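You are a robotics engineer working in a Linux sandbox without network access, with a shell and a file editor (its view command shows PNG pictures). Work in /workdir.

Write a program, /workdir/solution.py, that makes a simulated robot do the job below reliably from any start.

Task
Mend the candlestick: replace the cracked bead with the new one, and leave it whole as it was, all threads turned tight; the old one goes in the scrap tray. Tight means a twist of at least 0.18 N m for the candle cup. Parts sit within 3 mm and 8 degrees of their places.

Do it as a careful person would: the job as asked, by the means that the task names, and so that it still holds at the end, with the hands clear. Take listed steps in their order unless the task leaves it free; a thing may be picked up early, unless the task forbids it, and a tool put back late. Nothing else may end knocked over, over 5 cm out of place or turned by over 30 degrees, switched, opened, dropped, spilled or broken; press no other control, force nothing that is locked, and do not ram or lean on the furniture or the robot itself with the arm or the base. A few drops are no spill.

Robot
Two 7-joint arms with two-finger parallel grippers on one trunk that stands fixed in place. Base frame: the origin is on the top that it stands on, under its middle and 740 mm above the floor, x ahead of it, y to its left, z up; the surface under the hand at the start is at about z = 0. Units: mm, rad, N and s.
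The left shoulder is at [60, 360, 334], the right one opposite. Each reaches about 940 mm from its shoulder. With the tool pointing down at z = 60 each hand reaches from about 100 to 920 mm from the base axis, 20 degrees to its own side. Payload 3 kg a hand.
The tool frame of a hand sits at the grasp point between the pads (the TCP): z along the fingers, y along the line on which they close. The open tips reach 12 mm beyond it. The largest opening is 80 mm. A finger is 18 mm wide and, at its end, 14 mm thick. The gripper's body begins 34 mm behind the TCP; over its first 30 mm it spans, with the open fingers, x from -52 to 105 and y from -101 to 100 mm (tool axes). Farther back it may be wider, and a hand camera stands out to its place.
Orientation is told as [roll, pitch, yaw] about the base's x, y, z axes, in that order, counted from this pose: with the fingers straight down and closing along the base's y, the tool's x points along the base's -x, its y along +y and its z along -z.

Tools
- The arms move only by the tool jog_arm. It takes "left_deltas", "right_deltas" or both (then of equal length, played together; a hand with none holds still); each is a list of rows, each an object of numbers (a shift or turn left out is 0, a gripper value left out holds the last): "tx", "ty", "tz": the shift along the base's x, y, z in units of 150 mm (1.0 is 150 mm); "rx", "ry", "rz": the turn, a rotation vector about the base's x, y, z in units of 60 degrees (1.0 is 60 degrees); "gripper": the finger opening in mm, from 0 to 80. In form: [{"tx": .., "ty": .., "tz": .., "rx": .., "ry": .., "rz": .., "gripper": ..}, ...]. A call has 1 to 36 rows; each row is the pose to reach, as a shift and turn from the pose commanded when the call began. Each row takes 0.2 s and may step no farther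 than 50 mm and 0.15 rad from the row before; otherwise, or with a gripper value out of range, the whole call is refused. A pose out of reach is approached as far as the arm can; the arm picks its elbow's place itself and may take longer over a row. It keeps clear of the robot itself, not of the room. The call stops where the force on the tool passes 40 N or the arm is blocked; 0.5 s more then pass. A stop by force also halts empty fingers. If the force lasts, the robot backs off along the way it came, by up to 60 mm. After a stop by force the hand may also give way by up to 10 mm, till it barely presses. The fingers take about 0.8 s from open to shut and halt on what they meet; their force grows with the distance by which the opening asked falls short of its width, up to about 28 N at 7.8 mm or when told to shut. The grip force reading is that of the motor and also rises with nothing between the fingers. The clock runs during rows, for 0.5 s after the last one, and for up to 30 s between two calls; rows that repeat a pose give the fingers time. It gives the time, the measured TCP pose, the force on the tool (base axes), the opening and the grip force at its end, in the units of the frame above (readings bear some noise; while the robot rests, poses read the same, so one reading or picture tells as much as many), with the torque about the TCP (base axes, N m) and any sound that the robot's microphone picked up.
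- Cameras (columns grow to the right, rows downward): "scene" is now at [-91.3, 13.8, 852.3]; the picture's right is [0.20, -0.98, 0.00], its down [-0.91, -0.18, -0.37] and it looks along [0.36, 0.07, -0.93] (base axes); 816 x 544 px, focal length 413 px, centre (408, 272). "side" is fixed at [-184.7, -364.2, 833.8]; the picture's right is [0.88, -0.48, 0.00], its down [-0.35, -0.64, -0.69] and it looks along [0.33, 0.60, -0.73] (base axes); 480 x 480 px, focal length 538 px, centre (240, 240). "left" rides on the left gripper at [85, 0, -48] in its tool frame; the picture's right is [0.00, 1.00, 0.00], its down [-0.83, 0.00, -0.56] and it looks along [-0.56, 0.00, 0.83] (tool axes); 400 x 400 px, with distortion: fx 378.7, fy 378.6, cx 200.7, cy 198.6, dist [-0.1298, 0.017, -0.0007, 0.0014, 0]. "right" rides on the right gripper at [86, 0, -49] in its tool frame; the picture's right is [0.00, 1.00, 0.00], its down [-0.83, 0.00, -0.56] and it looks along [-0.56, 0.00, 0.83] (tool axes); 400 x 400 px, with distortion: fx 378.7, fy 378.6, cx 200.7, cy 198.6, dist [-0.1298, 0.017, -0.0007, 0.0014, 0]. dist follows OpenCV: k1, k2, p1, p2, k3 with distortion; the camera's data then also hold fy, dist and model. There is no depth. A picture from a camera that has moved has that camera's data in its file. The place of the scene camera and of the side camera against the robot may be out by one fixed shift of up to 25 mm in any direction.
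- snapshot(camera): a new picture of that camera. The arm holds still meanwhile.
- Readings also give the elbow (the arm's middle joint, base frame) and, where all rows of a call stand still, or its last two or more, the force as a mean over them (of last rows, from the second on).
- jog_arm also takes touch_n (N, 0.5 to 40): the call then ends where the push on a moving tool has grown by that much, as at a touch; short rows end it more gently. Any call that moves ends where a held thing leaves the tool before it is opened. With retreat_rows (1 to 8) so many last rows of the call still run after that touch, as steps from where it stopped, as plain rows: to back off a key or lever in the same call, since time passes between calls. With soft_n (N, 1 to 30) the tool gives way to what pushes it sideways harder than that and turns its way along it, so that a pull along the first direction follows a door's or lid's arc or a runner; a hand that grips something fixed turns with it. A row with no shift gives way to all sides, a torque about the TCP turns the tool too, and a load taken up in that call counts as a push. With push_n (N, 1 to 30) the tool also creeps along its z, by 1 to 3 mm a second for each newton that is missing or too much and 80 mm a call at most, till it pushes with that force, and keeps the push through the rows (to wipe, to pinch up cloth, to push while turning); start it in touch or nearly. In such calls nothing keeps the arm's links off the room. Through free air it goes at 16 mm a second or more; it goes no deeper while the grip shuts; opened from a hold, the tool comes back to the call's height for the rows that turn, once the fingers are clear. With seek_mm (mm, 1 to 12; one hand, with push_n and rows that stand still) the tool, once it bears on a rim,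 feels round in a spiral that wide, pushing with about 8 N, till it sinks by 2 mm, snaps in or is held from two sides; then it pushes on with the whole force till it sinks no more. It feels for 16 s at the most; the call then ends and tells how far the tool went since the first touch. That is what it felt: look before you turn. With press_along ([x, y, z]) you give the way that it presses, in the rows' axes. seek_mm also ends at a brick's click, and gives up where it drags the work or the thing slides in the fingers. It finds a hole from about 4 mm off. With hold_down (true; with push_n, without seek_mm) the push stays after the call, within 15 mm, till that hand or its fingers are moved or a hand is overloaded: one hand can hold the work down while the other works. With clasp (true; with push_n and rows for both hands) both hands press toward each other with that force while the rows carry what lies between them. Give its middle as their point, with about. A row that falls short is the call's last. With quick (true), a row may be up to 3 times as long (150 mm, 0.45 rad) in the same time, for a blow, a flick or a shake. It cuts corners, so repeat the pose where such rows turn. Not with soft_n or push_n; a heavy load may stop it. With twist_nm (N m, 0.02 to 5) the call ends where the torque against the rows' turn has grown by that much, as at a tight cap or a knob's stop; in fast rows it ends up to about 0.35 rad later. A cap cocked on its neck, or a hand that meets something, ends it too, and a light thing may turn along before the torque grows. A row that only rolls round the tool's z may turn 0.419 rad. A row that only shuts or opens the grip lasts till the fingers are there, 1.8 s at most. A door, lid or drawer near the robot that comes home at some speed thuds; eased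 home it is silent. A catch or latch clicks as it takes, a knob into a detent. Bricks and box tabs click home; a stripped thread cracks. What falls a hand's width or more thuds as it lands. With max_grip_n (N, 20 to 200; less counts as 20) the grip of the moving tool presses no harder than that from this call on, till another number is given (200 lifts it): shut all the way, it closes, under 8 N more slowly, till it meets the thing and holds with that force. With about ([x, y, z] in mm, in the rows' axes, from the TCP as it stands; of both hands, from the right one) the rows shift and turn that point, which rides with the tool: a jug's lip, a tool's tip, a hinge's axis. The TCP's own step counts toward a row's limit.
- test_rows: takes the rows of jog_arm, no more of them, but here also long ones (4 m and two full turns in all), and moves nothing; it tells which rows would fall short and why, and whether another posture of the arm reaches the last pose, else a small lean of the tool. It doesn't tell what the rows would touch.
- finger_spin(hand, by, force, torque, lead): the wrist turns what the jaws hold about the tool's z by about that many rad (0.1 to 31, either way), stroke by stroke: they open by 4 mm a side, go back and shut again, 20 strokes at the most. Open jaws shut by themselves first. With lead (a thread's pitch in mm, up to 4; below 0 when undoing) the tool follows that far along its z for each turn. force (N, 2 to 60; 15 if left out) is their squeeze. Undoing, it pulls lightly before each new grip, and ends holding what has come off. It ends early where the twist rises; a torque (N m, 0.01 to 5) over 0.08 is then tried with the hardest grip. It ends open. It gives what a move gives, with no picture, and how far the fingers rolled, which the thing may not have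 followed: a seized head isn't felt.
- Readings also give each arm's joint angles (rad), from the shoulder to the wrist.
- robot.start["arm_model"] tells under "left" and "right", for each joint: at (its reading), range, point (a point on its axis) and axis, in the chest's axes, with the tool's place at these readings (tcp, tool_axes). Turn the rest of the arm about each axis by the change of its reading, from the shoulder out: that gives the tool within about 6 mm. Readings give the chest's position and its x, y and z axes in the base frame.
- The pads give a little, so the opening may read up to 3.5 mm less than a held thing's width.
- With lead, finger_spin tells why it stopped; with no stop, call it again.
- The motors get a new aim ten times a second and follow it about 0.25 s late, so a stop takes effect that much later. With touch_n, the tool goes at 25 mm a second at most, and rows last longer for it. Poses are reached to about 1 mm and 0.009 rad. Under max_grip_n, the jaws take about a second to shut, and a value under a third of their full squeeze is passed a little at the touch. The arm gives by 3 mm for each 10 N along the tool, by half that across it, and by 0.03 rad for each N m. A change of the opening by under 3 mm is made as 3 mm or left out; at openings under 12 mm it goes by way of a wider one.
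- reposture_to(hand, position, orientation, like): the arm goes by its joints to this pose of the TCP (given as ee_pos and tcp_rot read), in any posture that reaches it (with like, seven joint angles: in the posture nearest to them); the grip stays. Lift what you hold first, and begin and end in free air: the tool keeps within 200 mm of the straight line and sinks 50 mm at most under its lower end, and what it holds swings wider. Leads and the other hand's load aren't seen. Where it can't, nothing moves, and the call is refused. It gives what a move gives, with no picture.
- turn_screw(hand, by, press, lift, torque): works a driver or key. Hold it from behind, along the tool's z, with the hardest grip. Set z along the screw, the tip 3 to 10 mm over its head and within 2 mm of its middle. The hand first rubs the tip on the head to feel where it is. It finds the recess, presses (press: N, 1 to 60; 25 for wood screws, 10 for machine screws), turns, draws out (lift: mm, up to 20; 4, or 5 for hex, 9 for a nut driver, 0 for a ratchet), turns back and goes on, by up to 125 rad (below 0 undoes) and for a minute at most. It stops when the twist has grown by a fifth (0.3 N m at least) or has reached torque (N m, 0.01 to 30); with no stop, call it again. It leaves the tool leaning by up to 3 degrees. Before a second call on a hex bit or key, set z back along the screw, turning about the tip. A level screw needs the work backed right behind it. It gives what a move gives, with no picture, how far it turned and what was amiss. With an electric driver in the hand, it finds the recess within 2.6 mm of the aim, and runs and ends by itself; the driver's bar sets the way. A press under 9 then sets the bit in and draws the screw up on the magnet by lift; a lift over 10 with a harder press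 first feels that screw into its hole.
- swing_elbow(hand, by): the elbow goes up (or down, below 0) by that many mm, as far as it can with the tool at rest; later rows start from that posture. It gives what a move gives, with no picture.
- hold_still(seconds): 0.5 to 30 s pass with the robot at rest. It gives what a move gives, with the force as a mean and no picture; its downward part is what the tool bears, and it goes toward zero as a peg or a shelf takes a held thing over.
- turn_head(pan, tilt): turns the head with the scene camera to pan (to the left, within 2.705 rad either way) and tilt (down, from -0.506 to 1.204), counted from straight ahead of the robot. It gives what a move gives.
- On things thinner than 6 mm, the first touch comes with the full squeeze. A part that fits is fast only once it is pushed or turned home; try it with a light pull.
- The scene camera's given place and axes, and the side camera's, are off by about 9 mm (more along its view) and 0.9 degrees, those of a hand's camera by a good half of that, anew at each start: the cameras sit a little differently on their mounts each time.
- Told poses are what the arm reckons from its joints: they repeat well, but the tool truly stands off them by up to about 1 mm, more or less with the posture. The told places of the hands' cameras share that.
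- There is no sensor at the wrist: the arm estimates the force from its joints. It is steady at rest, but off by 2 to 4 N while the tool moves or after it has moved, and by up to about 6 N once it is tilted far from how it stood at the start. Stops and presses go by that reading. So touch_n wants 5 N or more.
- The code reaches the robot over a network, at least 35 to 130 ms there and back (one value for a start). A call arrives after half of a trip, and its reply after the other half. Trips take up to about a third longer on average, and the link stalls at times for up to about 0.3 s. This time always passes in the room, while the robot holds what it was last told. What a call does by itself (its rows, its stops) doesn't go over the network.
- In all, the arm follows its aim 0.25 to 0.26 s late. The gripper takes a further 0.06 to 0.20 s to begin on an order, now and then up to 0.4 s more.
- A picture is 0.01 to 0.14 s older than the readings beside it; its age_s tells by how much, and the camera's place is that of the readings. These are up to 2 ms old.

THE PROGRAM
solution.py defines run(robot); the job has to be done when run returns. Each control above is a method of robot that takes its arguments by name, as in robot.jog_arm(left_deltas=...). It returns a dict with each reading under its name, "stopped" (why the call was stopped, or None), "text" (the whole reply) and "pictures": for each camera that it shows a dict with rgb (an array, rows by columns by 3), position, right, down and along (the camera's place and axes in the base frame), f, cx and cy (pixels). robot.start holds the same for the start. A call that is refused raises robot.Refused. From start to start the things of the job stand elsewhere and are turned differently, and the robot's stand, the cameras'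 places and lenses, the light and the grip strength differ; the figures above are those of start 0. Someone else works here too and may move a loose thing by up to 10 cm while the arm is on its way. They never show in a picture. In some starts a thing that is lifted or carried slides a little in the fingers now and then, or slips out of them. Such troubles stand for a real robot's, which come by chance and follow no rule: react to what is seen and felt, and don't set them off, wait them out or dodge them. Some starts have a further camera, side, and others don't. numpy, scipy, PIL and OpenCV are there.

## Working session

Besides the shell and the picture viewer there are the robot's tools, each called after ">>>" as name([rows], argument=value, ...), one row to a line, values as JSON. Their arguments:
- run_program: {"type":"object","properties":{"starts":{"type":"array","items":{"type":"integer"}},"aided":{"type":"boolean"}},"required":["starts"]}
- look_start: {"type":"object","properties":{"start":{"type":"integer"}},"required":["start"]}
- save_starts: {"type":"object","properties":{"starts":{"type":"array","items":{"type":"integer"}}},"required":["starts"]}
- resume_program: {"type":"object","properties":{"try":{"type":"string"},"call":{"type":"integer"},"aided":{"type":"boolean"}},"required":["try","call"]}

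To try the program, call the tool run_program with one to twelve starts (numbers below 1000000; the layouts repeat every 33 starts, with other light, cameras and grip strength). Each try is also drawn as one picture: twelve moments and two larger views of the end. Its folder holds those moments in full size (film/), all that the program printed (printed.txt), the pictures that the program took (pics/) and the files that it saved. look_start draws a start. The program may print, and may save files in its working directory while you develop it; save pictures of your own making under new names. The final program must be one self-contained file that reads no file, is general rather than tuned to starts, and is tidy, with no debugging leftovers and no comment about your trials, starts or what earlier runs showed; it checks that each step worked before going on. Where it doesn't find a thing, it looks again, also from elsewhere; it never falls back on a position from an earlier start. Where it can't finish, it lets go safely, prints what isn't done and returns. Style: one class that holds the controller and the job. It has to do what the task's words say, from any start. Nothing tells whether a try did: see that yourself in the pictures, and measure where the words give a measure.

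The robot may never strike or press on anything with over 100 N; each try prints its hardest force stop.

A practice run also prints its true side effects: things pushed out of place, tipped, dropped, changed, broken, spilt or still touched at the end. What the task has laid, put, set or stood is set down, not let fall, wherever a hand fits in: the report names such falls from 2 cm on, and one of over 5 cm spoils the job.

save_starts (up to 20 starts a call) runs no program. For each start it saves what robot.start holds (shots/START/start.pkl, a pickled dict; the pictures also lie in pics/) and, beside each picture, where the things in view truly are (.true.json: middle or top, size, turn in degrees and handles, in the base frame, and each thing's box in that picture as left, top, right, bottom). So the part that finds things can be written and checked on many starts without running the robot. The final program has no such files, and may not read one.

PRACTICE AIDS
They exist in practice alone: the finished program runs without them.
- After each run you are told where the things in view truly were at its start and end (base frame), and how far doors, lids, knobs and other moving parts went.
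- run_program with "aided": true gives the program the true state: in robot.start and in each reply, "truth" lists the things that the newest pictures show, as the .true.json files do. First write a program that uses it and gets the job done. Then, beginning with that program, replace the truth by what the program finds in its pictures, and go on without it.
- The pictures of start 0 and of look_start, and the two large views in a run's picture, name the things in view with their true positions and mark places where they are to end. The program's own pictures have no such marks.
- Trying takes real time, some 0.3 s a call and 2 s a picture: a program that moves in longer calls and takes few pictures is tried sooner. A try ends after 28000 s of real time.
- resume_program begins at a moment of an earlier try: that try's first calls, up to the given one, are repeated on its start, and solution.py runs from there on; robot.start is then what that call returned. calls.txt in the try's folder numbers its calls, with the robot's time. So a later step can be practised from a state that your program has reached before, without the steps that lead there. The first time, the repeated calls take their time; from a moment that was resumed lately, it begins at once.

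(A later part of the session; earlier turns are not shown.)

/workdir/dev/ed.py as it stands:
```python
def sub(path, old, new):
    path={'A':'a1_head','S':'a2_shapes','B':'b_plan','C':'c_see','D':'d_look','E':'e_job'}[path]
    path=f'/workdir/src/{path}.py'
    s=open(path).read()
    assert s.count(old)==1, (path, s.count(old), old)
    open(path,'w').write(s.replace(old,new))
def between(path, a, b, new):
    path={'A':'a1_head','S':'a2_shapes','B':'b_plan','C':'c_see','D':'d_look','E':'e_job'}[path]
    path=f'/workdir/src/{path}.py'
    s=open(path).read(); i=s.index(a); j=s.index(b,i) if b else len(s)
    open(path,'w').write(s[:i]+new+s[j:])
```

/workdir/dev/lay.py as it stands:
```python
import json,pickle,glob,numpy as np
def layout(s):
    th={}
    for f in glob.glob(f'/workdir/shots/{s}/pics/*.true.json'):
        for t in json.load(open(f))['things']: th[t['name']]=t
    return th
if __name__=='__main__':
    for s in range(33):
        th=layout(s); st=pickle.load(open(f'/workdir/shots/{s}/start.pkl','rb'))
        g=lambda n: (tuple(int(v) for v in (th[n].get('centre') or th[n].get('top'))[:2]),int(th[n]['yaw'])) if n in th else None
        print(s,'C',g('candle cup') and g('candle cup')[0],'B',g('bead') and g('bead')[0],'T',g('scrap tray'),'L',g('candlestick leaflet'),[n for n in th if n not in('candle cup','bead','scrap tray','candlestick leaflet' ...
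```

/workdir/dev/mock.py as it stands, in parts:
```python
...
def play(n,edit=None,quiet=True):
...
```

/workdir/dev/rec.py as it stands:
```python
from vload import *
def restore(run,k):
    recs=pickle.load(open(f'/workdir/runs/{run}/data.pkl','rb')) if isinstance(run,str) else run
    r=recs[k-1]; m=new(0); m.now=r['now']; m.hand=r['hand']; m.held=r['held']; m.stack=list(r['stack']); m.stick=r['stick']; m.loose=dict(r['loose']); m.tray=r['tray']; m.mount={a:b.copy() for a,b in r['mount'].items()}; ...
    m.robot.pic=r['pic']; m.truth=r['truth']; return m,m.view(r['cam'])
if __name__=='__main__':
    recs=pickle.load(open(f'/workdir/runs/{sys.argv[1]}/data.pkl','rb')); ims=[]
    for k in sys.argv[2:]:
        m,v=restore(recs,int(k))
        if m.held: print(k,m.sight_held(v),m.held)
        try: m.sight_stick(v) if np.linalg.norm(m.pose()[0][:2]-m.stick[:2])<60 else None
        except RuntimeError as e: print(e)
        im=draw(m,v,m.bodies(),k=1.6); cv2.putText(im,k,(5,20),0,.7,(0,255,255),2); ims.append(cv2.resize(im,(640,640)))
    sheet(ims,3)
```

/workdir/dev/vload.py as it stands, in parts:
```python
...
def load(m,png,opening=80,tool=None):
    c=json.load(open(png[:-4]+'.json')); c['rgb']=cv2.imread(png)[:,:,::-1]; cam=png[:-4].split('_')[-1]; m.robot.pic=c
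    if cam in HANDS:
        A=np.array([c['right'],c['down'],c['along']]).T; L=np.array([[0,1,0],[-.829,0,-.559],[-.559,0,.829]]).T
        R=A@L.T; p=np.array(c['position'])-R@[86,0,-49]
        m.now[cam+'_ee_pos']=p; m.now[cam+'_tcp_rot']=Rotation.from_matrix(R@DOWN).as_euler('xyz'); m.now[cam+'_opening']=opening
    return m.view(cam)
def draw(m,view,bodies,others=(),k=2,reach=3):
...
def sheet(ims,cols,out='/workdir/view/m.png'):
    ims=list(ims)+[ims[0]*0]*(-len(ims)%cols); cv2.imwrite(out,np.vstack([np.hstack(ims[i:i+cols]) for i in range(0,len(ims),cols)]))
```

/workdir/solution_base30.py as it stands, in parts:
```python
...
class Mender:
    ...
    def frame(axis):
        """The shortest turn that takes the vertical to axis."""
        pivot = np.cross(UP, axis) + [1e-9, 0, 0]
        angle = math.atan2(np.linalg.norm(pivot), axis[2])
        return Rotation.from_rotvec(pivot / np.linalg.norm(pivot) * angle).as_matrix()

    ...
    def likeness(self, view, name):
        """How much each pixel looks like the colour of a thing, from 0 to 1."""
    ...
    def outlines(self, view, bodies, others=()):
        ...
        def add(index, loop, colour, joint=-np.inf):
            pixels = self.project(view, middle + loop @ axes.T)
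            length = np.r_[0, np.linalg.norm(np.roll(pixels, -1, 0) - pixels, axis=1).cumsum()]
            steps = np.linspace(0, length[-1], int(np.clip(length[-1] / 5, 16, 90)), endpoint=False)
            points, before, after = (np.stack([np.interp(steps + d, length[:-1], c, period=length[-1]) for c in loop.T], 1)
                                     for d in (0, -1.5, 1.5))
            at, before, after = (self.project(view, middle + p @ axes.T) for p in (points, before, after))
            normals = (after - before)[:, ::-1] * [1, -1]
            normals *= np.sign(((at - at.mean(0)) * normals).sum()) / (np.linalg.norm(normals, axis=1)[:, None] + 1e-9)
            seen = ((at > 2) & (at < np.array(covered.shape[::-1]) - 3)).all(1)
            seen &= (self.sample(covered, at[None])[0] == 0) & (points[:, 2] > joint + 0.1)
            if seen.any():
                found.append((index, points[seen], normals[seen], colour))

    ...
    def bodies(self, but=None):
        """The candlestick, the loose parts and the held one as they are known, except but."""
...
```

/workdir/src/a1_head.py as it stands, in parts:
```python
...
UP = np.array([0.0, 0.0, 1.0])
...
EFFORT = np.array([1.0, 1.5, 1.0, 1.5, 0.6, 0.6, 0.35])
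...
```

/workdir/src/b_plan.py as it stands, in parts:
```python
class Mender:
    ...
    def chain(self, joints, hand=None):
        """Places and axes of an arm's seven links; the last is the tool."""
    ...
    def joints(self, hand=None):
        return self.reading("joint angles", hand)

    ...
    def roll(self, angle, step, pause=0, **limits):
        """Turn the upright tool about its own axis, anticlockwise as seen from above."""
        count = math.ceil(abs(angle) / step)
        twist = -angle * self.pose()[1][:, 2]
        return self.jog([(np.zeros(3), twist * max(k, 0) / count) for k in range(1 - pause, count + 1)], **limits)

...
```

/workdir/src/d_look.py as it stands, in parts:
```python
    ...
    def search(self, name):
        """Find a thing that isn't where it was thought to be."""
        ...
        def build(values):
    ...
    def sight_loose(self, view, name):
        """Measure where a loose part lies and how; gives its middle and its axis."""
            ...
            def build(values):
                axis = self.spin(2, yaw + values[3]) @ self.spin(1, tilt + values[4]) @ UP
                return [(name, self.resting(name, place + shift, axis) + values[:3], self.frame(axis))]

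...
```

```bash
cd /workdir; grep -n -A7 "seized (flat" runs/033_start43/log.txt | grep -v "fit \[" | cut -c1-250; grep -n "held " runs/033_start43/log.txt | cut -c1-160; echo; awk '/DROP/{c++} c==2' runs/033_start55/log.txt | grep -v "picture\|route\|locate cup.*, 0\.[0-3]" | cut -c1-200 | head -40; echo; awk '/DROP/{c++} c==2' runs/033_start39/log.txt | grep -v "picture\|route" | cut -c1-200 | head -24
```

```text
148:   seized (flat, [-3.03, -0.0, 2.94], [0.64, 0.0, -0.76]) op 42.0 grip 28.4 true [157, 127, 118] y-57 t0 foot [157, 127, 81] y-58 t0
149-[149] t=255 cpu=18 park () right
150-      route 5
151-   entered row 52 q [0.95, 0.87, 0.84, 1.87, -0.77, 1.53, 0.12] p [41.0, 122.8, 61.8] t=264
152-      [155] picture 22 right
153-   held True (flat, [-2.34, -0.34, 2.55], [0.64, 0.0, -0.76]) world [41.22, 123.08, 58.34] tilt 0.2 true [41, 123, 58] y3 t0
154-      [156] jog_arm {'touch_n': 14} p[56.5, 94.9, 25.1] yaw 2.10 F[0.2, 0.9, 2.9] M[-0.07, 0.15, 0.11] op 42.0  None 
155-      [157] jog_arm {'touch_n': 10} p[60.1, 89.5, 19.0] yaw 2.10 F[-1.0, 0.7, 3.2] M[-0.17, 0.05, 0.19] op 42.0  None 
--
218:   seized (flat, [-3.05, -0.0, 5.17], [0.34, 0.0, -0.94]) op 41.7 grip 29.0 true [18, 128, 10] y2 t0 foot [157, 127, 81] y-58 t0
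219-[226] t=372 cpu=34 park () right
220-      route 3
221-   entered row 12 q [1.11, 0.64, 0.18, 1.86, 0.31, 0.78, 1.02] p [199.9, 240.3, 71.8] t=377
222-      [230] picture 32 right
223-   held True (flat, [-3.11, -0.32, 4.18], [0.34, 0.0, -0.94]) world [201.4, 239.97, 66.81] tilt 0.2 true [200, 240, 66] y-28 t2
224-      [231] jog_arm {'touch_n': 14} p[181.3, 240.4, 26.2] yaw -0.00 F[-1.0, -0.8, 3.4] M[0.14, -0.2, -0.11] op 41.7  None 
225-      [232] jog_arm {'touch_n': 10} p[178.9, 240.2, 18.7] yaw -0.00 F[-1.0, -0.2, 3.7] M[-0.05, -0.25, -0.04] op 41.7  None 
--
236:   seized (flat, [-3.17, 0.0, 5.12], [0.35, -0.0, -0.94]) op 41.7 grip 28.7 true [179, 241, 10] y-28 t0 foot [157, 127, 81] y-58 t0
237-[243] t=395 cpu=36 park () right
238-      route 2
239-   entered row 11 q [0.93, 0.15, 0.25, 2.72, 0.96, 0.39, 0.78] p [197.5, -10.1, 71.5] t=400
240-      [247] picture 35 right
241-   held True (flat, [-3.25, 0.33, 4.34], [0.35, -0.0, -0.94]) world [199.01, -10.58, 66.3] tilt 0.1 true [198, -10, 66] y-58 t0
242-      [248] jog_arm {'touch_n': 14} p[181.5, -0.7, 25.5] yaw -0.52 F[-0.5, -0.6, 1.4] M[-0.1, -0.23, 0.09] op 41.7  None 
243-      [249] jog_arm {'touch_n': 10} p[178.8, 0.5, 18.8] yaw -0.52 F[-0.8, -0.5, 2.5] M[0.03, -0.17, 0.28] op 41.7  None 
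--
255:   seized (flat, [-4.38, -0.0, 4.68], [0.64, -0.0, -0.76]) op 42.0 grip 28.6 true [179, 1, 10] y-58 t0 foot [157, 127, 81] y-58 t0
256-[262] t=422 cpu=38 thread () right
257-      route 3
258-      [267] reposture_to {'hand': 'right'} p[161.1, 236.1, 310.5] yaw 0.76 F[-1.2, -0.6, 0.6] M[-0.03, -0.22, 0.12] op 0.0 [1.522, 0.176, -0.293, 1.979, 0.824, 1.08, 0.122] stopped (right hand): the held thing left the tool; the commanded pose is
259-Trouble: the arm was stopped on its way: stopped (right hand): the held thing left the tool; the commanded pose is now the measured one.
260-[269] t=434 cpu=39 search (flat) right
261-   entered row 10 q [1.48, -0.06, -0.18, 2.4, -0.01, 0.81, -1.31] p [189.5, 108.1, 243.4] t=437
262-      [271] picture 38 right
134:   held True (small, [2.21, 0.05, 0.63], [0.64, 0.0, -0.76]) world [289.19, -123.16, 63.55] tilt 0.2 true [289, -123, 62] y-178 t2
153:   held True (flat, [-2.34, -0.34, 2.55], [0.64, 0.0, -0.76]) world [41.22, 123.08, 58.34] tilt 0.2 true [41, 123, 58] y3 t0
173:   held True (cracked, [1.94, -0.28, 0.88], [0.65, 0.0, -0.76]) world [184.39, -153.1, 68.37] tilt 0.2 true [184, -153, 68] y-102 t0
192:   held True (new, [4.68, -0.7, 2.45], [0.65, 0.0, -0.76]) world [173.92, 153.69, 190.94] tilt 0.1 true [173, 154, 190] y148 t1
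223:   held True (flat, [-3.11, -0.32, 4.18], [0.34, 0.0, -0.94]) world [201.4, 239.97, 66.81] tilt 0.2 true [200, 240, 66] y-28 t2
241:   held True (flat, [-3.25, 0.33, 4.34], [0.35, -0.0, -0.94]) world [199.01, -10.58, 66.3] tilt 0.1 true [198, -10, 66] y-58 t0
258:      [267] reposture_to {'hand': 'right'} p[161.1, 236.1, 310.5] yaw 0.76 F[-1.2, -0.6, 0.6] M[-0.03, -0.22, 0.12] op 0.0 [1.522, 0.176, -0.293, 1.979, 0.8
259:Trouble: the arm was stopped on its way: stopped (right hand): the held thing left the tool; the commanded pose is now the measured one.

DROP cup [ 113.9 -134.2   81.3]
Trouble: injected drop.
[295] t=493 cpu=46 search (cup) right
   entered row 11 q [0.61, 0.06, 0.62, 2.25, -0.04, 0.84, -1.62] p [239.9, 134.8, 243.9] t=498
      fit [0.57, 0.15, 0.04, 0.13, -0.15, -0.1, -0.04, 0.28, 0.16, -0.09, 0.4, -0.03, -0.04] support [0.71, 1.0, 1.0, 0.82, 0.96, 0.19]
[299] t=498 cpu=46 stand_by () right
   entered row 0 q [1.21, -0.18, -1.87, 2.22, -0.0, 2.15, 0.03] p [275.5, -524.6, 316.8] t=508
[305] t=508 cpu=47 pick (cup) right
      hop True from [0.67, -0.48, -1.42, 1.99, -0.47, 1.76, -0.18] to [0.16, -0.86, -0.96, 1.75, -0.98, 1.39, -0.34] got [-0.11, -0.61, -0.95, 1.78, -0.67, 1.2, -0.5] room 315 75
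   entered row 223 q [2.07, 0.18, -0.86, 2.74, -2.7, -0.31, -1.83] p [108.8, -137.8, 86.1] t=522
Trouble: the candle cup isn't where it was.
[312] t=522 cpu=52 search (cup) right
   entered row 6 q [1.81, -0.06, -0.54, 2.38, -0.04, 0.82, -0.27] p [203.8, 108.0, 243.7] t=532
      fit [0.61, 0.37, 1.28, 0.12, -0.45, -0.11, -0.41, 0.52, -0.12, -0.21, 0.4, -0.13, 0.1] support [0.89, 0.96, 1.0, 1.0, 1.0, 0.07]
[316] t=532 cpu=52 stand_by () right
   entered row 0 q [1.22, -0.19, -1.88, 2.22, -0.0, 2.15, 0.04] p [275.5, -524.5, 316.4] t=540
      [322] reposture_to REFUSED it found no way there; nothing moved
      hop False from [1.22, -0.19, -1.88, 2.22, -0.0, 2.15, 0.04] to [1.62, 0.32, -1.74, 2.66, 0.2, 1.98, 0.39] got  room 53 35
   entered row 1 q [1.96, -0.19, -0.86, 2.35, 0.38, 1.41, 0.72] p [161.7, 19.7, 285.6] t=548
   entered row 4 q [1.67, -0.19, -0.76, 2.33, -0.18, 1.66, -0.02] p [287.4, -115.0, 285.8] t=550
   entered row 20 q [1.58, -0.1, -0.56, 2.4, 0.94, 0.71, 1.35] p [287.3, 115.6, 284.7] t=553
   entered row 21 q [2.0, -0.23, -0.62, 2.52, 0.89, 0.58, 1.44] p [112.6, 137.6, 285.7] t=555
   entered row 4 q [1.59, -0.48, -0.3, 2.64, 0.07, 1.62, 0.3] p [97.6, -125.3, 285.7] t=558
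   entered row 10 q [1.39, -0.12, -0.05, 2.38, -0.72, 1.22, -0.91] p [264.9, 37.3, 285.5] t=561
   entered row 20 q [1.15, 0.51, -0.05, 1.6, 0.88, 0.81, 1.6] p [337.2, 336.0, 285.5] t=566
   entered row 4 q [0.43, -0.44, -0.04, 2.65, -0.42, 1.53, -0.5] p [336.5, -335.7, 285.6] t=572
Trouble: can't find the candle cup.
[344] t=572 cpu=56 search (cup) right
   entered row 7 q [1.08, -0.04, 0.18, 2.37, 0.01, 0.82, -0.58] p [213.6, 108.6, 243.9] t=576
      fit [0.23, 0.22, 0.72, 0.13, -0.35, -0.07, -0.26, 0.46, 0.06, -0.14, 0.42, -0.08, -0.02] support [0.76, 1.0, 1.0, 1.0, 0.93, 0.11]
[347] t=576 cpu=57 stand_by () right
   entered row 0 q [1.22, -0.18, -1.87, 2.22, -0.01, 2.15, 0.03] p [275.3, -524.6, 316.8] t=585
[352] t=585 cpu=57 pick (cup) right
   entered row 143 q [1.94, 0.17, -0.71, 2.73, -2.78, -0.31, 0.37] p [109.8, -136.9, 86.0] t=596
   loose cup ([113.2, -139.23, 15.79], [0.14, 0.98, 0.11]) true [114, -135, 16] y175 t84
[357] t=596 cpu=62 pick (cup) right
   entered row 11 q [1.74, -0.03, -0.39, 2.91, -0.07, 0.66, -3.16] p [116.9, -113.7, 76.7] t=608
   loose cup ([110.24, -170.61, 15.79], [0.17, 0.98, 0.11]) true [114, -135, 16] y175 t84
[361] t=608 cpu=65 pick (cup) right
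   entered row 5 q [1.36, 0.02, -0.02, 2.88, -0.04, 0.79, -0.02] p [116.1, -136.7, 72.1] t=618

DROP cracked [166.5 113.6 217.5]
Trouble: injected drop.
[161] t=261 cpu=18 search (cracked) right
   entered row 12 q [1.25, 0.05, 0.02, 2.25, -0.01, 0.84, -1.86] p [214.6, 144.6, 244.0] t=265
      fit [-0.15, -0.22, -0.0, -0.0, 0.37, 0.05, -0.01] support [0.69, 0.96, 0.1, 0.97]
      locate cracked ([86.03, 7.05, 18.0], 0.00, 0.66) true [91, 8, 19] y-157 t106
[164] t=265 cpu=18 pick (cracked) right
   entered row 5 q [1.54, 0.34, -0.1, 2.12, 0.11, 1.38, 0.06] p [100.7, 62.5, 144.1] t=270
      locate cracked ([87.88, 8.3, 18.0], 0.00, 0.74) true [91, 8, 19] y-157 t106
   loose cracked ([90.71, 8.21, 19.99], [-0.61, 0.01, 0.8]) true [91, 8, 19] y-157 t106
[167] t=270 cpu=22 pick (cracked) right
   entered row 5 q [1.53, 0.34, -0.1, 2.11, 0.11, 1.39, 0.05] p [105.9, 63.8, 145.6] t=275
      locate cracked ([87.96, 9.07, 18.0], 0.00, 0.76) true [91, 8, 19] y-157 t106
   loose cracked ([90.92, 8.73, 19.99], [-0.72, 0.01, 0.69]) true [91, 8, 19] y-157 t106
Trouble: the right arm has no clear way there.
[169] t=275 cpu=26 stand_by () right
   entered row 0 q [1.26, -0.17, -1.92, 2.22, -0.01, 2.17, 0.03] p [274.3, -526.4, 319.0] t=288
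[174] t=288 cpu=27 calibrate () left
   entered row 8 q [1.88, -1.08, -0.83, 2.88, -0.76, 1.26, -2.51] p [200.6, 105.2, 266.1] t=294
      locate stick ([178.58, 135.28, 0.0], 0.00, 1.04) true [178, 144, 81] y-161 t0
      hop True from [1.88, -1.08, -0.83, 2.88, -0.76, 1.26, -2.51] to [2.19, -1.48, -1.01, 2.93, -1.01, 1.6, -3.49] got [2.15, -1.43, -0.99, 2.94, -0.98, 1.54, -3.52] room 92 48
   entered row 3 q [2.15, -1.43, -0.99, 2.94, -0.98, 1.54, -3.52] p [160.4, 116.5, 251.9] t=296
   entered row 19 q [1.57, -0.26, -0.39, 2.56, -0.15, 1.44, -0.02] p [190.6, 91.8, 240.9] t=302
      hop True from [1.57, -0.26, -0.39, 2.56, -0.15, 1.44, -0.02] to [1.76, -0.72, -0.63, 2.69, -0.47, 1.53, 0.03] got [1.81, -0.74, -0.67, 2.69, -0.5, 1.54, 0.06] room 75 88
```

```bash
cd /workdir; python3 - <<'EOF'
import re,glob,numpy as np
rows=[]
for f in sorted(glob.glob('runs/0[23][793]_*/log.txt')):
    L=open(f).read().split('\n')
    for i,l in enumerate(L):
        if l.startswith('DROP'):
            name=l.split()[1]; p=np.array([float(x) for x in re.findall(r'-?\d+\.?\d*',l)])
            got=None
            for k in L[i+1:]:
                m=re.search(r'(?:locate|loose) %s .*true (\[.*?\]) y\S+ t(\S+)$'%name,k)
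                if m: got=(np.array(eval(m[1])),m[2]); break
                if k.startswith('DROP'): break
            rows.append((p[2],name,f.split('/')[1],p[:2].round(),got and (int(np.linalg.norm(got[0][:2]-p[:2])),got[1])))
for r in sorted(rows,key=lambda r:r[0]): print(*r)
EOF
cd dev; cat > heights.py <<'EOF'
from mock import *
from multiprocessing import Pool
def job(n):
    log=[]
    def edit(m):
        real=m.hop
        def hop(q):
            if m.held:
                qs=np.linspace(m.joints(),q,20); P=m.chain(qs)[0][:,6]
                log.append((m.held[0]+str(int(m.scrapped)),np.linalg.norm(np.diff(P,axis=0),axis=1),P[1:,2],np.linalg.norm((q-m.joints())*EFFORT)))
            return real(q)
        m.hop=hop
    with contextlib.redirect_stdout(io.StringIO()): m=play(n,edit)
    return log,m.tight
R=Pool(2).map(job,[int(a) for a in sys.argv[1:]] or range(0,33,2),1)
log=sum((r[0] for r in R),[]); print('ok',sum(r[1] for r in R),'of',len(R))
d=np.concatenate([l[1] for l in log]); z=np.concatenate([l[2] for l in log])
print('mm per run',d.sum()/len(R),'hops',len(log)/len(R),'joint',sum(l[3] for l in log)/len(R)); print('by height',(np.histogram(z,[0,100,150,200,250,300,900],weights=d)[0]/len(R)).round())
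EOF
OMP_NUM_THREADS=1 python3 heights.py
```

```text
71.8 flat 033_start45 [ 174. -122.] (3, '0')
81.3 cup 033_start55 [ 114. -134.] (0, '84')
118.2 flat 029_start36 [191.  57.] (2, '0')
123.1 flat 029_start64 [170. 164.] (101, '180')
134.5 cracked 029_start44 [ 223. -242.] (26, '43')
137.5 flat 029_start37 [136.  70.] (42, '180')
146.3 new 029_start44 [ 157. -176.] (1733, '106')
149.9 cup 033_start39 [218.  63.] (59, '180')
152.0 cup 033_start45 [294. 106.] (165, '84')
168.4 small 029_start38 [ 276. -122.] (469, '152')
177.6 small 029_start43 [142. -89.] (90, '47')
184.5 small 033_start52 [166.  -8.] (1828, '47')
189.3 new 033_start48 [271. -61.] (1073, '180')
201.8 cup 029_start39 [220. 218.] (54, '180')
202.5 cracked 029_start39 [196.  62.] (54, '137')
205.5 cup 029_start33 [160. 127.] (328, '84')
209.9 flat 029_start34 [125. 175.] (897, '0')
213.8 cup 029_start35 [ 174. -124.] (1, '84')
217.5 cracked 033_start39 [166. 114.] (129, '106')
218.3 cup 033_start43 [108. 132.] (176, '84')
223.3 cup 029_start43 [ 85. 133.] (160, '84')
235.3 cup 033_start55 [182. 108.] (251, '84')
264.6 cup 033_start35 [  25. -201.] (398, '84')
356.9 new 029_start37 [ 94. 146.] (55, '180')
ok 17 of 17
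mm per run 2644.447685437957 hops 22.58823529411765 joint 12.901626920751212
by height [400. 611. 819. 469. 159. 188.]
```

```bash
cd /workdir; for x in 026_start18:new 026_start25:small 027_start22:flat; do r=${x%:*}; p=${x#*:}; echo == $r; n=$(grep -n "search ($p" runs/$r/log.txt | head -1 | cut -d: -f1); sed -n "$((n-9)),$((n+7))p" runs/$r/log.txt | grep -v "fit \[\|picture" | cut -c1-230; done
```

```text
== 026_start18
      locate new ([173.2, 44.74, 18.0], 0.00, 0.98) true [175, 48, 18] y-65 t0
   loose new ([175.65, 45.75, 20.0], [0.81, 0.41, 0.43]) true [175, 48, 18] y-65 t0
[352] t=504 cpu=42 pick (new) right
      route 3
   entered row 11 q [1.04, 0.31, 0.14, 2.39, 0.31, 0.78, -2.68] p [193.9, 55.2, 79.6] t=514
      locate new ([45.65, -84.25, 18.0], 0.00, 0.00) true [175, 48, 18] y-65 t0
Trouble: the new bead isn't where it was.
[357] t=514 cpu=42 search (new) right
   entered row 10 q [1.34, 0.11, 0.12, 2.17, -0.02, 0.86, -1.15] p [123.7, 185.1, 243.9] t=517
      locate new ([-4.78, 267.93, 18.0], 0.00, 0.00) true [175, 48, 18] y-65 t0
[360] t=517 cpu=42 stand_by () right
      route 3
== 026_start25
   entered row 86 q [-0.4, 0.16, 0.96, 2.87, -0.45, 0.92, 0.06] p [235.7, 268.8, 63.7] t=405
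      locate small ([209.95, 301.11, 13.0], 0.00, 0.93) true [211, 301, 13] y-102 t0
   loose small ([211.09, 301.56, 13.0], [-0.0, -0.0, 1.0]) true [211, 301, 13] y-102 t0
      [274] jog_arm {'touch_n': 10} p[211.9, 299.0, 16.8] yaw -0.95 F[1.9, 0.5, 0.3] M[-0.07, 0.16, 0.37] op 49.6  None 
   settle True [[0.74, -0.23, 0.22, 0.39], [-0.46, 0.57, 0.22, 0.49], [0.04, -0.43, 0.12, 0.23], [0.14, 0.47, 0.22, 0.39]]
   seized (small, [-1.3, -0.0, 5.18], [0.64, -0.0, -0.76]) op 32.6 grip 22.3 true [211, 302, 13] y-102 t0 foot [226, 108, 81] y-90 t0
      [280] jog_arm {} p[235.3, 268.1, 63.6] yaw -0.94 F[-0.4, 1.1, -1.2] M[-0.14, 0.03, 0.18] op 0.0 [-0.387, 0.154, 0.942, 2.871, -0.438, 0.913, 0.054] stopped in row 5 (left hand): the held thing left the tool; the commanded po
Trouble: the small bead didn't come up cleanly.
[280] t=415 cpu=36 search (small) left
      route 2
   entered row 9 q [0.53, -0.58, 0.47, 2.83, 0.33, 0.87, -3.22] p [253.5, 81.4, 243.1] t=422
      locate small ([242.78, 267.07, 13.0], 0.00, 0.93) true [244, 264, 13] y-107 t0
[285] t=422 cpu=36 pick (small) left
== 027_start22
   stick [202.95, 145.59, 0.0] top [203.01, 145.79, 90.0] true [203, 145, 81] y-117 t0 [204, 146, 90] y-99 t0
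      [368] jog_arm {'push_n': 8.0, 'seek_mm': 3.0, 'press_along': [0.0, 0.0, -1.0]} p[202.4, 146.2, 124.6] yaw -0.53 F[6.0, -4.8, 8.0] M[0.02, 0.08, 0.01] op 42.1 [0.588, 0.374, 0.571, 2.299, 0.904, 0.665, 0.888] None  foot [203,
PECK flat seek 1.0 err [-1.2, 0.8, -52.3] in t 24.6 [202, 147, 118] y-109 t1 [203, 146, 81] y-116 t0 clock: 584.6 None
   held True (flat, [-3.98, 0.25, 5.19], [0.65, 0.0, -0.76]) world [231.16, 129.82, 182.27] tilt 0.2 true [231, 130, 182] y-108 t10
   stick [203.11, 146.05, 0.0] top [203.08, 146.26, 90.0] true [204, 146, 81] y-115 t0 [204, 146, 90] y-99 t0
      [375] jog_arm {'touch_n': 6} p[205.0, 147.8, 174.1] yaw -0.52 F[1.4, 1.8, 3.5] M[-0.03, -0.05, 0.09] op 23.8 [0.571, 0.253, 0.574, 2.297, 0.869, 0.78, 0.967] stopped in row 6 (right hand): the held thing left the tool; the c
PECK flat 6 1.5 err [1.7, 2.2, -3.9] in t 1.4 [205, 148, 172] y-70 t77 [202, 143, 83] y-115 t2  stopped in row 6 (right hand): the held thing left the tool; the commanded pose is now the measured 
[377] t=596 cpu=42 search (flat) right
   entered row 4 q [0.66, -0.07, 0.66, 2.38, 0.06, 0.81, 0.22] p [184.4, 113.4, 243.7] t=598
      locate flat ([108.18, 372.03, 9.5], 0.00, 0.31) true [186, 116, 243] y-87 t81
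[380] t=598 cpu=43 stand_by () right
      route 3
```

```bash
cd /workdir/dev; awk '/DROP/{c++} c==2' ../runs/033_start55/log.txt | grep -A3 "picture" | grep -B2 -A1 "locate cup" | grep "picture\|loose\|locate" | cut -c1-130 | grep -B1 -A1 ", 0\.[4-9][0-9]) true\|, 1\.[0-9]*) true" | grep -v "^--" | head -50
```

```text
      [305] picture 55 scene
      locate cup ([110.09, -136.85, 20.0], 0.00, 0.82) true [114, -135, 16] y175 t84
      [312] picture 56 right
      locate cup ([113.96, -137.03, 20.0], 0.00, 0.90) true [114, -135, 16] y175 t84
      [316] picture 58 right
      [352] picture 70 scene
      locate cup ([110.1, -137.26, 20.0], 0.00, 0.81) true [114, -135, 16] y175 t84
      [357] picture 71 right
      locate cup ([114.46, -136.83, 20.0], 0.00, 0.93) true [114, -135, 16] y175 t84
   loose cup ([113.2, -139.23, 15.79], [0.14, 0.98, 0.11]) true [114, -135, 16] y175 t84
      [361] picture 72 right
      locate cup ([110.03, -166.42, 20.0], 0.00, 0.82) true [114, -135, 16] y175 t84
   loose cup ([110.24, -170.61, 15.79], [0.17, 0.98, 0.11]) true [114, -135, 16] y175 t84
      [365] picture 73 right
      locate cup ([113.13, -136.21, 20.0], 0.00, 0.93) true [114, -135, 16] y175 t84
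   loose cup ([113.31, -134.78, 15.79], [-0.0, -0.99, 0.11]) true [114, -135, 16] y175 t84
      [370] picture 74 right
      locate cup ([113.39, -134.32, 20.0], 0.00, 0.93) true [114, -135, 16] y175 t84
   loose cup ([113.5, -134.29, 15.79], [-0.0, -0.99, 0.11]) true [114, -135, 16] y175 t84
      [421] picture 78 right
      locate cup ([18.59, 114.3, 20.0], 0.00, 0.94) true [21, 115, 16] y114 t84
   loose cup ([19.97, 115.07, 15.79], [-0.86, -0.49, 0.11]) true [21, 115, 16] y114 t84
      [424] picture 79 right
      locate cup ([18.0, 114.04, 20.0], 0.00, 0.94) true [21, 115, 16] y114 t84
   loose cup ([20.05, 115.15, 15.79], [-0.87, -0.49, 0.11]) true [21, 115, 16] y114 t84
      [444] picture 82 right
      locate cup ([234.65, 267.27, 20.0], 0.00, 0.94) true [240, 269, 16] y115 t84
   loose cup ([239.06, 269.63, 15.79], [-0.86, -0.51, 0.11]) true [240, 269, 16] y115 t84
      [447] picture 83 right
      locate cup ([238.66, 269.55, 20.0], 0.00, 0.89) true [240, 269, 16] y115 t84
   loose cup ([238.82, 269.93, 15.79], [-0.85, -0.51, 0.11]) true [240, 269, 16] y115 t84
      [504] picture 95 right
      locate cup ([96.33, 189.09, 20.0], 0.00, 0.91) true [95, 186, 16] y-36 t84
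   loose cup ([94.18, 186.02, 15.79], [0.5, 0.86, 0.11]) true [95, 186, 16] y-36 t84
      [508] picture 96 right
      locate cup ([97.47, 191.67, 20.0], 0.00, 0.92) true [95, 186, 16] y-36 t84
   loose cup ([94.3, 186.12, 15.79], [0.5, 0.86, 0.11]) true [95, 186, 16] y-36 t84
      [529] picture 99 right
      locate cup ([267.82, 332.16, 20.0], 0.00, 0.93) true [270, 331, 16] y54 t84
   loose cup ([269.12, 331.3, 15.79], [-0.86, 0.5, 0.11]) true [270, 331, 16] y54 t84
      [532] picture 100 right
      locate cup ([268.91, 331.02, 20.0], 0.00, 0.88) true [270, 331, 16] y54 t84
   loose cup ([269.15, 331.16, 15.79], [-0.86, 0.5, 0.11]) true [270, 331, 16] y54 t84
      [563] picture 106 right
      locate cup ([300.03, 239.85, 20.0], 0.00, 0.92) true [301, 239, 16] y113 t84
   loose cup ([299.7, 239.56, 15.79], [-0.86, -0.5, 0.11]) true [301, 239, 16] y113 t84
      [565] picture 107 right
      locate cup ([300.77, 239.8, 20.0], 0.00, 0.93) true [301, 239, 16] y113 t84
   loose cup ([299.98, 239.24, 15.79], [-0.86, -0.5, 0.11]) true [301, 239, 16] y113 t84
      [580] picture 109 right
```

```bash
cd /workdir/dev; cat > /tmp/t2.py <<'EOF'
import sys; sys.path.insert(0,'/workdir/dev')
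from rec import *
recs=pickle.load(open('/workdir/runs/033_start55/data.pkl','rb')); ims=[]
for k in (56,71,72,73,78,82,95,99):
    m,v=restore(recs,k); m.loose.setdefault('cup',(np.array([112.,-136,20]),UP))
    try: r=m.sight_loose(v,'cup')
    except RuntimeError as e: r=e
    print(k,r); im=draw(m,v,m.bodies(),k=1); cv2.putText(im,str(k),(5,20),0,.7,(0,255,255),2); ims.append(im)
sheet(ims,4)
EOF
python3 /tmp/t2.py; awk '/DROP/{c++} c==2' ../runs/033_start55/log.txt | grep "seized\|held\|loose cup\|entered\|Trouble\|) right\|) left" | sed -n '38,90p' | cut -c1-190
```

```text
56 the candle cup isn't where it was
71 (array([ 113.20055301, -139.22566175,   15.78737216]), array([0.13950462, 0.98457466, 0.10559928]))
72 (array([ 110.24475436, -170.61449438,   15.78737556]), array([0.17227952, 0.97937153, 0.10559913]))
73 (array([ 113.30915074, -134.78303866,   15.7873546 ]), array([-4.36192816e-04, -9.94408584e-01,  1.05600082e-01]))
78 (array([ 19.97412146, 115.0733522 ,  15.78737852]), array([-0.86475363, -0.49096845,  0.10559899]))
82 (array([239.0605356 , 269.62889822,  15.78737952]), array([-0.85576486, -0.50647346,  0.10559894]))
   seized (cup, [0.19, 0.0, 5.91], [0.99, 0.0, -0.11]) op 29.4 grip 31.1 true [114, -135, 16] y175 t84 foot [205, 144, 81] y-119 t0
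[375] t=640 cpu=71 park () right
   entered row 286 q [1.61, 0.49, -0.7, 2.52, 1.43, 1.3, 0.22] p [196.9, 3.3, 59.3] t=678
[408] t=678 cpu=76 park () right
   entered row 134 q [1.34, 0.29, -0.48, 2.77, 2.34, 0.97, 0.22] p [270.3, -23.9, 59.2] t=681
[411] t=681 cpu=76 park () right
   entered row 656 q [1.57, 0.43, -0.09, 2.19, 0.54, 0.89, 0.54] p [56.1, 135.3, 77.9] t=688
   held True (cup, [2.05, 0.21, 5.34], [0.99, 0.0, -0.11]) world [52.33, 133.37, 74.05] tilt 57.3 true [53, 134, 73] y95 t57
   loose cup ([19.97, 115.07, 15.79], [-0.86, -0.49, 0.11]) true [21, 115, 16] y114 t84
[421] t=696 cpu=81 pick (cup) right
   entered row 14 q [1.37, 0.38, 0.18, 2.3, 0.36, 0.69, 0.71] p [39.7, 126.3, 77.1] t=701
   loose cup ([20.05, 115.15, 15.79], [-0.87, -0.49, 0.11]) true [21, 115, 16] y114 t84
   seized (cup, [0.07, 0.0, 5.89], [0.97, 0.01, 0.24]) op 29.6 grip 30.9 true [21, 115, 16] y114 t84 foot [205, 144, 81] y-119 t0
[429] t=712 cpu=84 park () right
   entered row 680 q [1.46, 0.32, -0.24, 2.54, -1.11, 0.83, -0.41] p [288.6, -36.3, 64.1] t=718
[433] t=718 cpu=85 park () right
   entered row 10 q [1.18, 0.91, 0.02, 1.31, 0.25, 1.26, 0.55] p [262.9, 283.5, 75.9] t=727
   held True (cup, [-0.79, 0.12, 5.38], [0.97, 0.01, 0.24]) world [261.59, 282.87, 70.65] tilt 80.2 true [262, 282, 71] y114 t82
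   loose cup ([239.06, 269.63, 15.79], [-0.86, -0.51, 0.11]) true [240, 269, 16] y115 t84
[444] t=735 cpu=89 pick (cup) right
   entered row 13 q [1.36, 0.66, -0.07, 1.79, 0.08, 0.69, 0.71] p [238.8, 269.7, 81.6] t=741
   loose cup ([238.82, 269.93, 15.79], [-0.85, -0.51, 0.11]) true [240, 269, 16] y115 t84
   seized (cup, [-0.14, -0.0, 5.51], [0.99, -0.0, -0.11]) op 29.6 grip 31.2 true [239, 270, 16] y115 t84 foot [205, 144, 81] y-119 t0
[452] t=752 cpu=92 park () right
   entered row 718 q [1.56, 0.5, -0.82, 2.57, 1.32, 1.36, 0.13] p [226.6, -56.7, 59.5] t=757
[456] t=757 cpu=92 park () right
   entered row 762 q [-0.49, 0.36, 0.43, 2.62, 0.78, 0.98, 0.3] p [357.0, -256.2, 59.6] t=764
[460] t=764 cpu=93 park () right
   entered row 722 q [1.3, 0.24, -0.27, 2.81, 1.01, 1.07, 0.06] p [83.5, -120.1, 59.8] t=771
[465] t=771 cpu=93 park () right
   entered row 722 q [0.88, 0.39, -0.63, 2.63, 0.38, 1.22, -0.17] p [264.3, -300.1, 59.7] t=775
[469] t=775 cpu=94 park () right
   entered row 742 q [1.34, 0.33, -0.18, 2.62, -1.3, 0.94, -0.26] p [313.4, -93.0, 59.4] t=780
[472] t=780 cpu=94 park () right
   entered row 574 q [-0.39, 1.18, 1.03, 2.67, -0.48, 0.3, 1.54] p [136.1, 33.8, 59.3] t=790
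[478] t=790 cpu=96 park () right
   entered row 726 q [-0.56, 0.89, 1.11, 2.78, -0.58, 1.14, 0.89] p [106.8, -182.8, 59.8] t=795
[482] t=795 cpu=96 park () right
   entered row 674 q [-0.55, 1.1, 1.1, 2.56, -0.45, 0.96, 1.15] p [174.2, -59.6, 59.3] t=798
[485] t=798 cpu=97 park () right
   entered row 558 q [0.64, 0.33, 0.48, 2.69, -2.42, 0.93, -0.26] p [283.5, 3.7, 59.2] t=805
[489] t=805 cpu=97 park () right
   entered row 762 q [-0.67, 1.14, 0.95, 2.81, -0.47, -0.04, 1.61] p [237.0, -16.7, 59.9] t=814
[493] t=814 cpu=98 park () right
   entered row 50 q [0.64, 0.55, 0.83, 2.36, -1.78, 0.51, -1.22] p [75.2, 154.8, 77.2] t=825
   held True (cup, [-1.07, -0.87, 0.52], [0.99, -0.0, -0.11]) world [74.08, 154.61, 76.26] tilt 57.2 true [75, 153, 69] y-63 t50
   loose cup ([94.18, 186.02, 15.79], [0.5, 0.86, 0.11]) true [95, 186, 16] y-36 t84
[504] t=834 cpu=103 pick (cup) right
   entered row 14 q [1.09, 0.42, 0.34, 2.33, -1.32, 0.26, -1.54] p [82.9, 166.7, 78.0] t=840
   loose cup ([94.3, 186.12, 15.79], [0.5, 0.86, 0.11]) true [95, 186, 16] y-36 t84
   seized (cup, [-0.33, -0.0, 6.06], [0.97, 0.0, 0.24]) op 29.4 grip 30.9 true [95, 186, 16] y-36 t84 foot [205, 144, 81] y-119 t0
[513] t=852 cpu=106 park () right
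   entered row 356 q [0.28, 0.98, 1.05, 2.46, 0.1, 0.04, 1.48] p [41.3, 156.8, 64.5] t=861Traceback (most recent call last):
  File "/tmp/t2.py", line 8, in <module>
    print(k,r); im=draw(m,v,m.bodies(),k=1); cv2.putText(im,str(k),(5,20),0,.7,(0,255,255),2); ims.append(im)
                   ~~~~^^^^^^^^^^^^^^^^^^^^
  File "/workdir/dev/vload.py", line 22, in draw
    for i,pts,n,col in m.outlines(view,bodies,others)[0]:
                       ~~~~~~~~~~^^^^^^^^^^^^^^^^^^^^
  File "<string>", line 670, in outlines
  File "<string>", line 645, in add
  File "<string>", line 645, in <genexpr>
    raise ValueError("period must be a non-zero value")
ValueError: period must be a non-zero value
```

View /workdir/view/m.png

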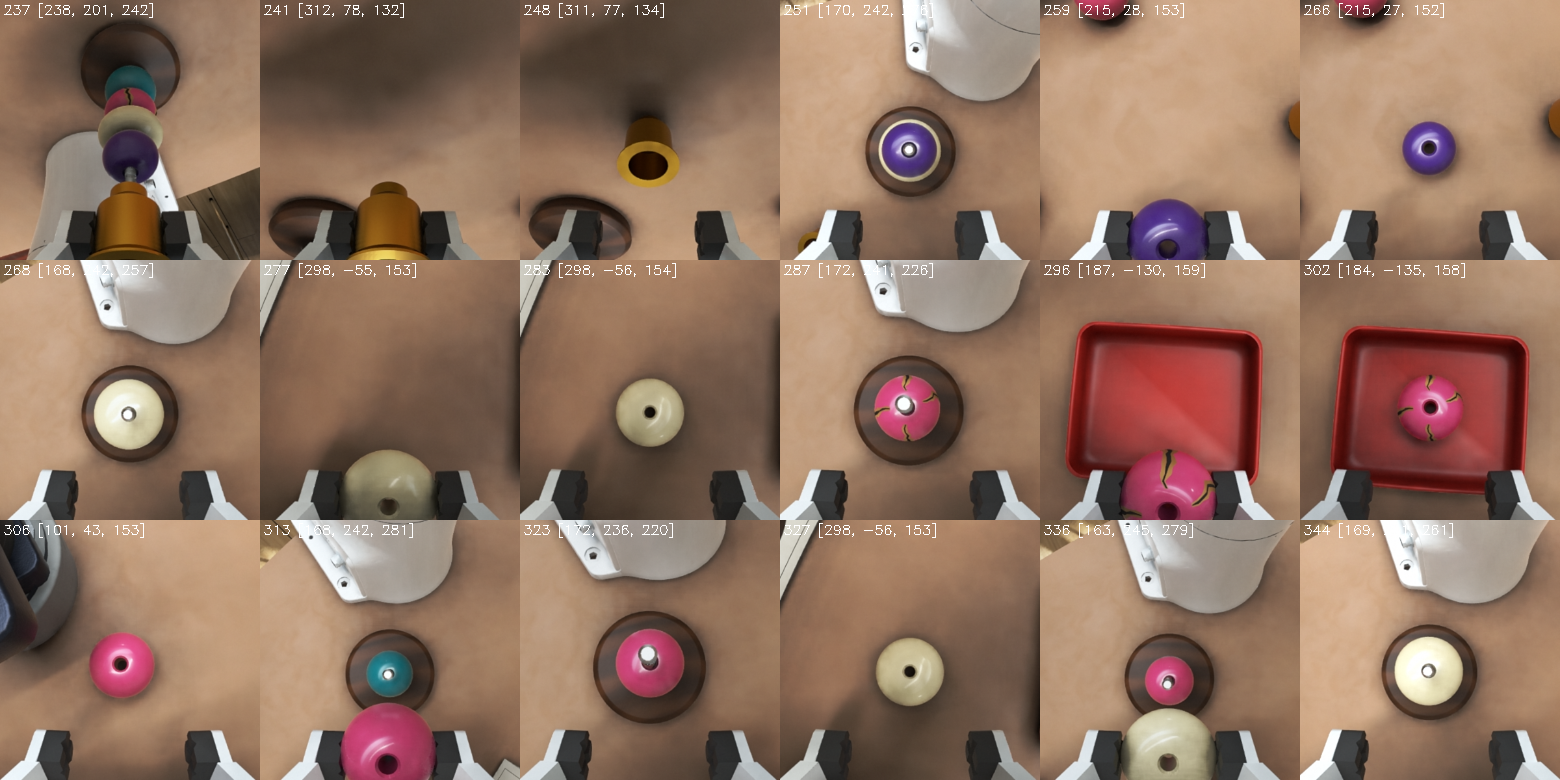

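```bash
cd /workdir/dev; python3 - <<'EOF'
from ed import *
sub('C','length = np.r_[0, np.linalg.norm(np.roll(pixels, -1, 0) - pixels, axis=1).cumsum()]','length = np.r_[0, np.linalg.norm(np.roll(pixels, -1, 0) - pixels, axis=1).clip(1e-6).cumsum()]')
EOF
sed -i 's/(56,71,72,73,78,82,95,99)/(56,71,72,73,75,76,80,84)/; s/    try: r=m.sight_loose(v,.cup.)/    if m.held: del m.loose["cup"]\n    try: r=m.held or m.sight_loose(v,"cup")/' /tmp/t2.py; python3 /tmp/t2.py
```

```text
56 the candle cup isn't where it was
71 (array([ 113.20055301, -139.22566175,   15.78737216]), array([0.13950462, 0.98457466, 0.10559928]))
72 (array([ 110.24475436, -170.61449438,   15.78737556]), array([0.17227952, 0.97937153, 0.10559913]))
73 (array([ 113.30915074, -134.78303866,   15.7873546 ]), array([-4.36192816e-04, -9.94408584e-01,  1.05600082e-01]))
75 ('cup', array([0.18758281, 0.        , 5.91263353]), array([ 9.94408695e-01,  2.89796795e-04, -1.05599540e-01]))
76 ('cup', array([0.18758281, 0.        , 5.91263353]), array([ 9.94408695e-01,  2.89796795e-04, -1.05599540e-01]))
80 ('cup', array([0.06820506, 0.        , 5.89110606]), array([0.97052318, 0.01012645, 0.24079495]))
84 ('cup', array([-0.1407103 , -0.        ,  5.51327786]), array([ 9.94195249e-01, -8.68587651e-04, -1.07587419e-01]))
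```

View /workdir/view/m.png

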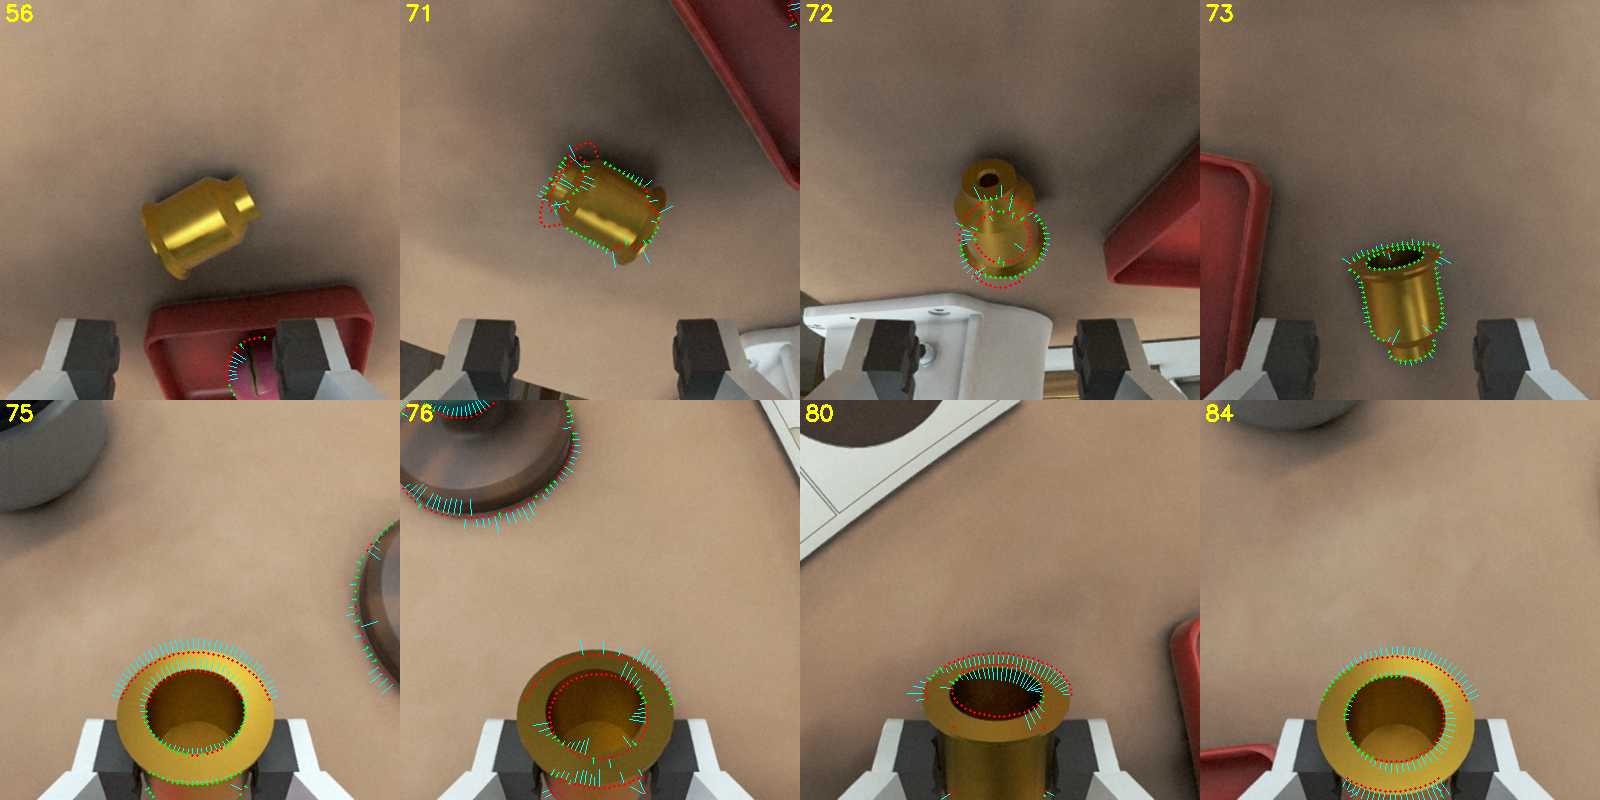

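```bash
cd /workdir/dev; cat > /tmp/t3.py <<'EOF'
import sys; sys.path.insert(0,'/workdir/dev')
from rec import *
recs=pickle.load(open('/workdir/runs/033_start55/data.pkl','rb')); ims=[]
for k in (56,71,72,73):
    m,v=restore(recs,k); m.loose['cup']=(np.array([112.,-136,20]),UP)
    real=m.fit; L=[]
    def fit(views,build,*a):
        r=real(views,build,*a); b0=build(np.zeros(5))[0]; b=build(r[0])[0]; L.append((round(r[2],1),r[1][0].round(2),b0[1].round(),b0[2][:,2].round(2),b[1].round(),b[2][:,2].round(2))); return r
    m.fit=fit
    try: m.sight_loose(v,'cup')
    except RuntimeError as e: pass
    print(k)
    for l in sorted(L,key=lambda l:-l[0])[:3]+[l for l in L if l[3][1]<-0.95]: print('  ',*l)
    ax=np.array([0,-.994,.106]); 
    ims.append(draw(m,v,[('cup',np.array([113.4,-134.5,15.8]),m.frame(ax))],k=1,reach=16))
    ims.append(cv2.cvtColor((m.likeness(v,'cup')*255).astype(np.uint8),cv2.COLOR_GRAY2BGR))
sheet(ims,4)
EOF
python3 /tmp/t3.py
```

```text
56
   5.2 0.46 [ 113. -137.   16.] [0.   0.99 0.11] [ 114. -139.   16.] [-0.06  0.99  0.11]
   -0.4 0.39 [ 114. -137.   16.] [0.5  0.86 0.11] [ 112. -139.   16.] [0.24 0.97 0.11]
   -0.8 0.39 [ 113. -143.   16.] [-0.   -0.99  0.11] [ 114. -141.   16.] [ 0.01 -0.99  0.11]
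   -0.8 0.39 [ 113. -143.   16.] [-0.   -0.99  0.11] [ 114. -141.   16.] [ 0.01 -0.99  0.11]
71
   9.2 0.49 [ 115. -136.   16.] [0.   0.99 0.11] [ 113. -139.   16.] [0.14 0.98 0.11]
   -5.0 0.35 [ 115. -142.   16.] [-0.   -0.99  0.11] [ 114. -140.   16.] [-0.   -0.99  0.11]
   -6.8 0.3 [ 113. -137.   16.] [-0.5   0.86  0.11] [ 115. -140.   16.] [-0.33  0.94  0.11]
   -5.0 0.35 [ 115. -142.   16.] [-0.   -0.99  0.11] [ 114. -140.   16.] [-0.   -0.99  0.11]
72
   0.8 0.41 [ 113. -159.   16.] [0.   0.99 0.11] [ 111. -170.   16.] [0.14 0.98 0.11]
   -4.0 0.36 [ 113. -165.   20.] [-0. -0. -1.] [ 110. -157.   20.] [ 0. -0. -1.]
   -6.6 0.34 [ 114. -160.   16.] [0.5  0.86 0.11] [ 111. -159.   16.] [0.48 0.87 0.11]
   -19.2 0.19 [ 113. -165.   16.] [-0.   -0.99  0.11] [ 114. -157.   16.] [-0.27 -0.96  0.11]
73
   52.0 0.95 [ 113. -141.   16.] [-0.   -0.99  0.11] [ 113. -135.   16.] [-0.   -0.99  0.11]
   47.8 0.91 [ 112. -141.   16.] [-0.5  -0.86  0.11] [ 113. -135.   16.] [-0.   -0.99  0.11]
   7.4 0.48 [ 113. -135.   16.] [0.   0.99 0.11] [ 113. -138.   16.] [-0.04  0.99  0.11]
   52.0 0.95 [ 113. -141.   16.] [-0.   -0.99  0.11] [ 113. -135.   16.] [-0.   -0.99  0.11]
```

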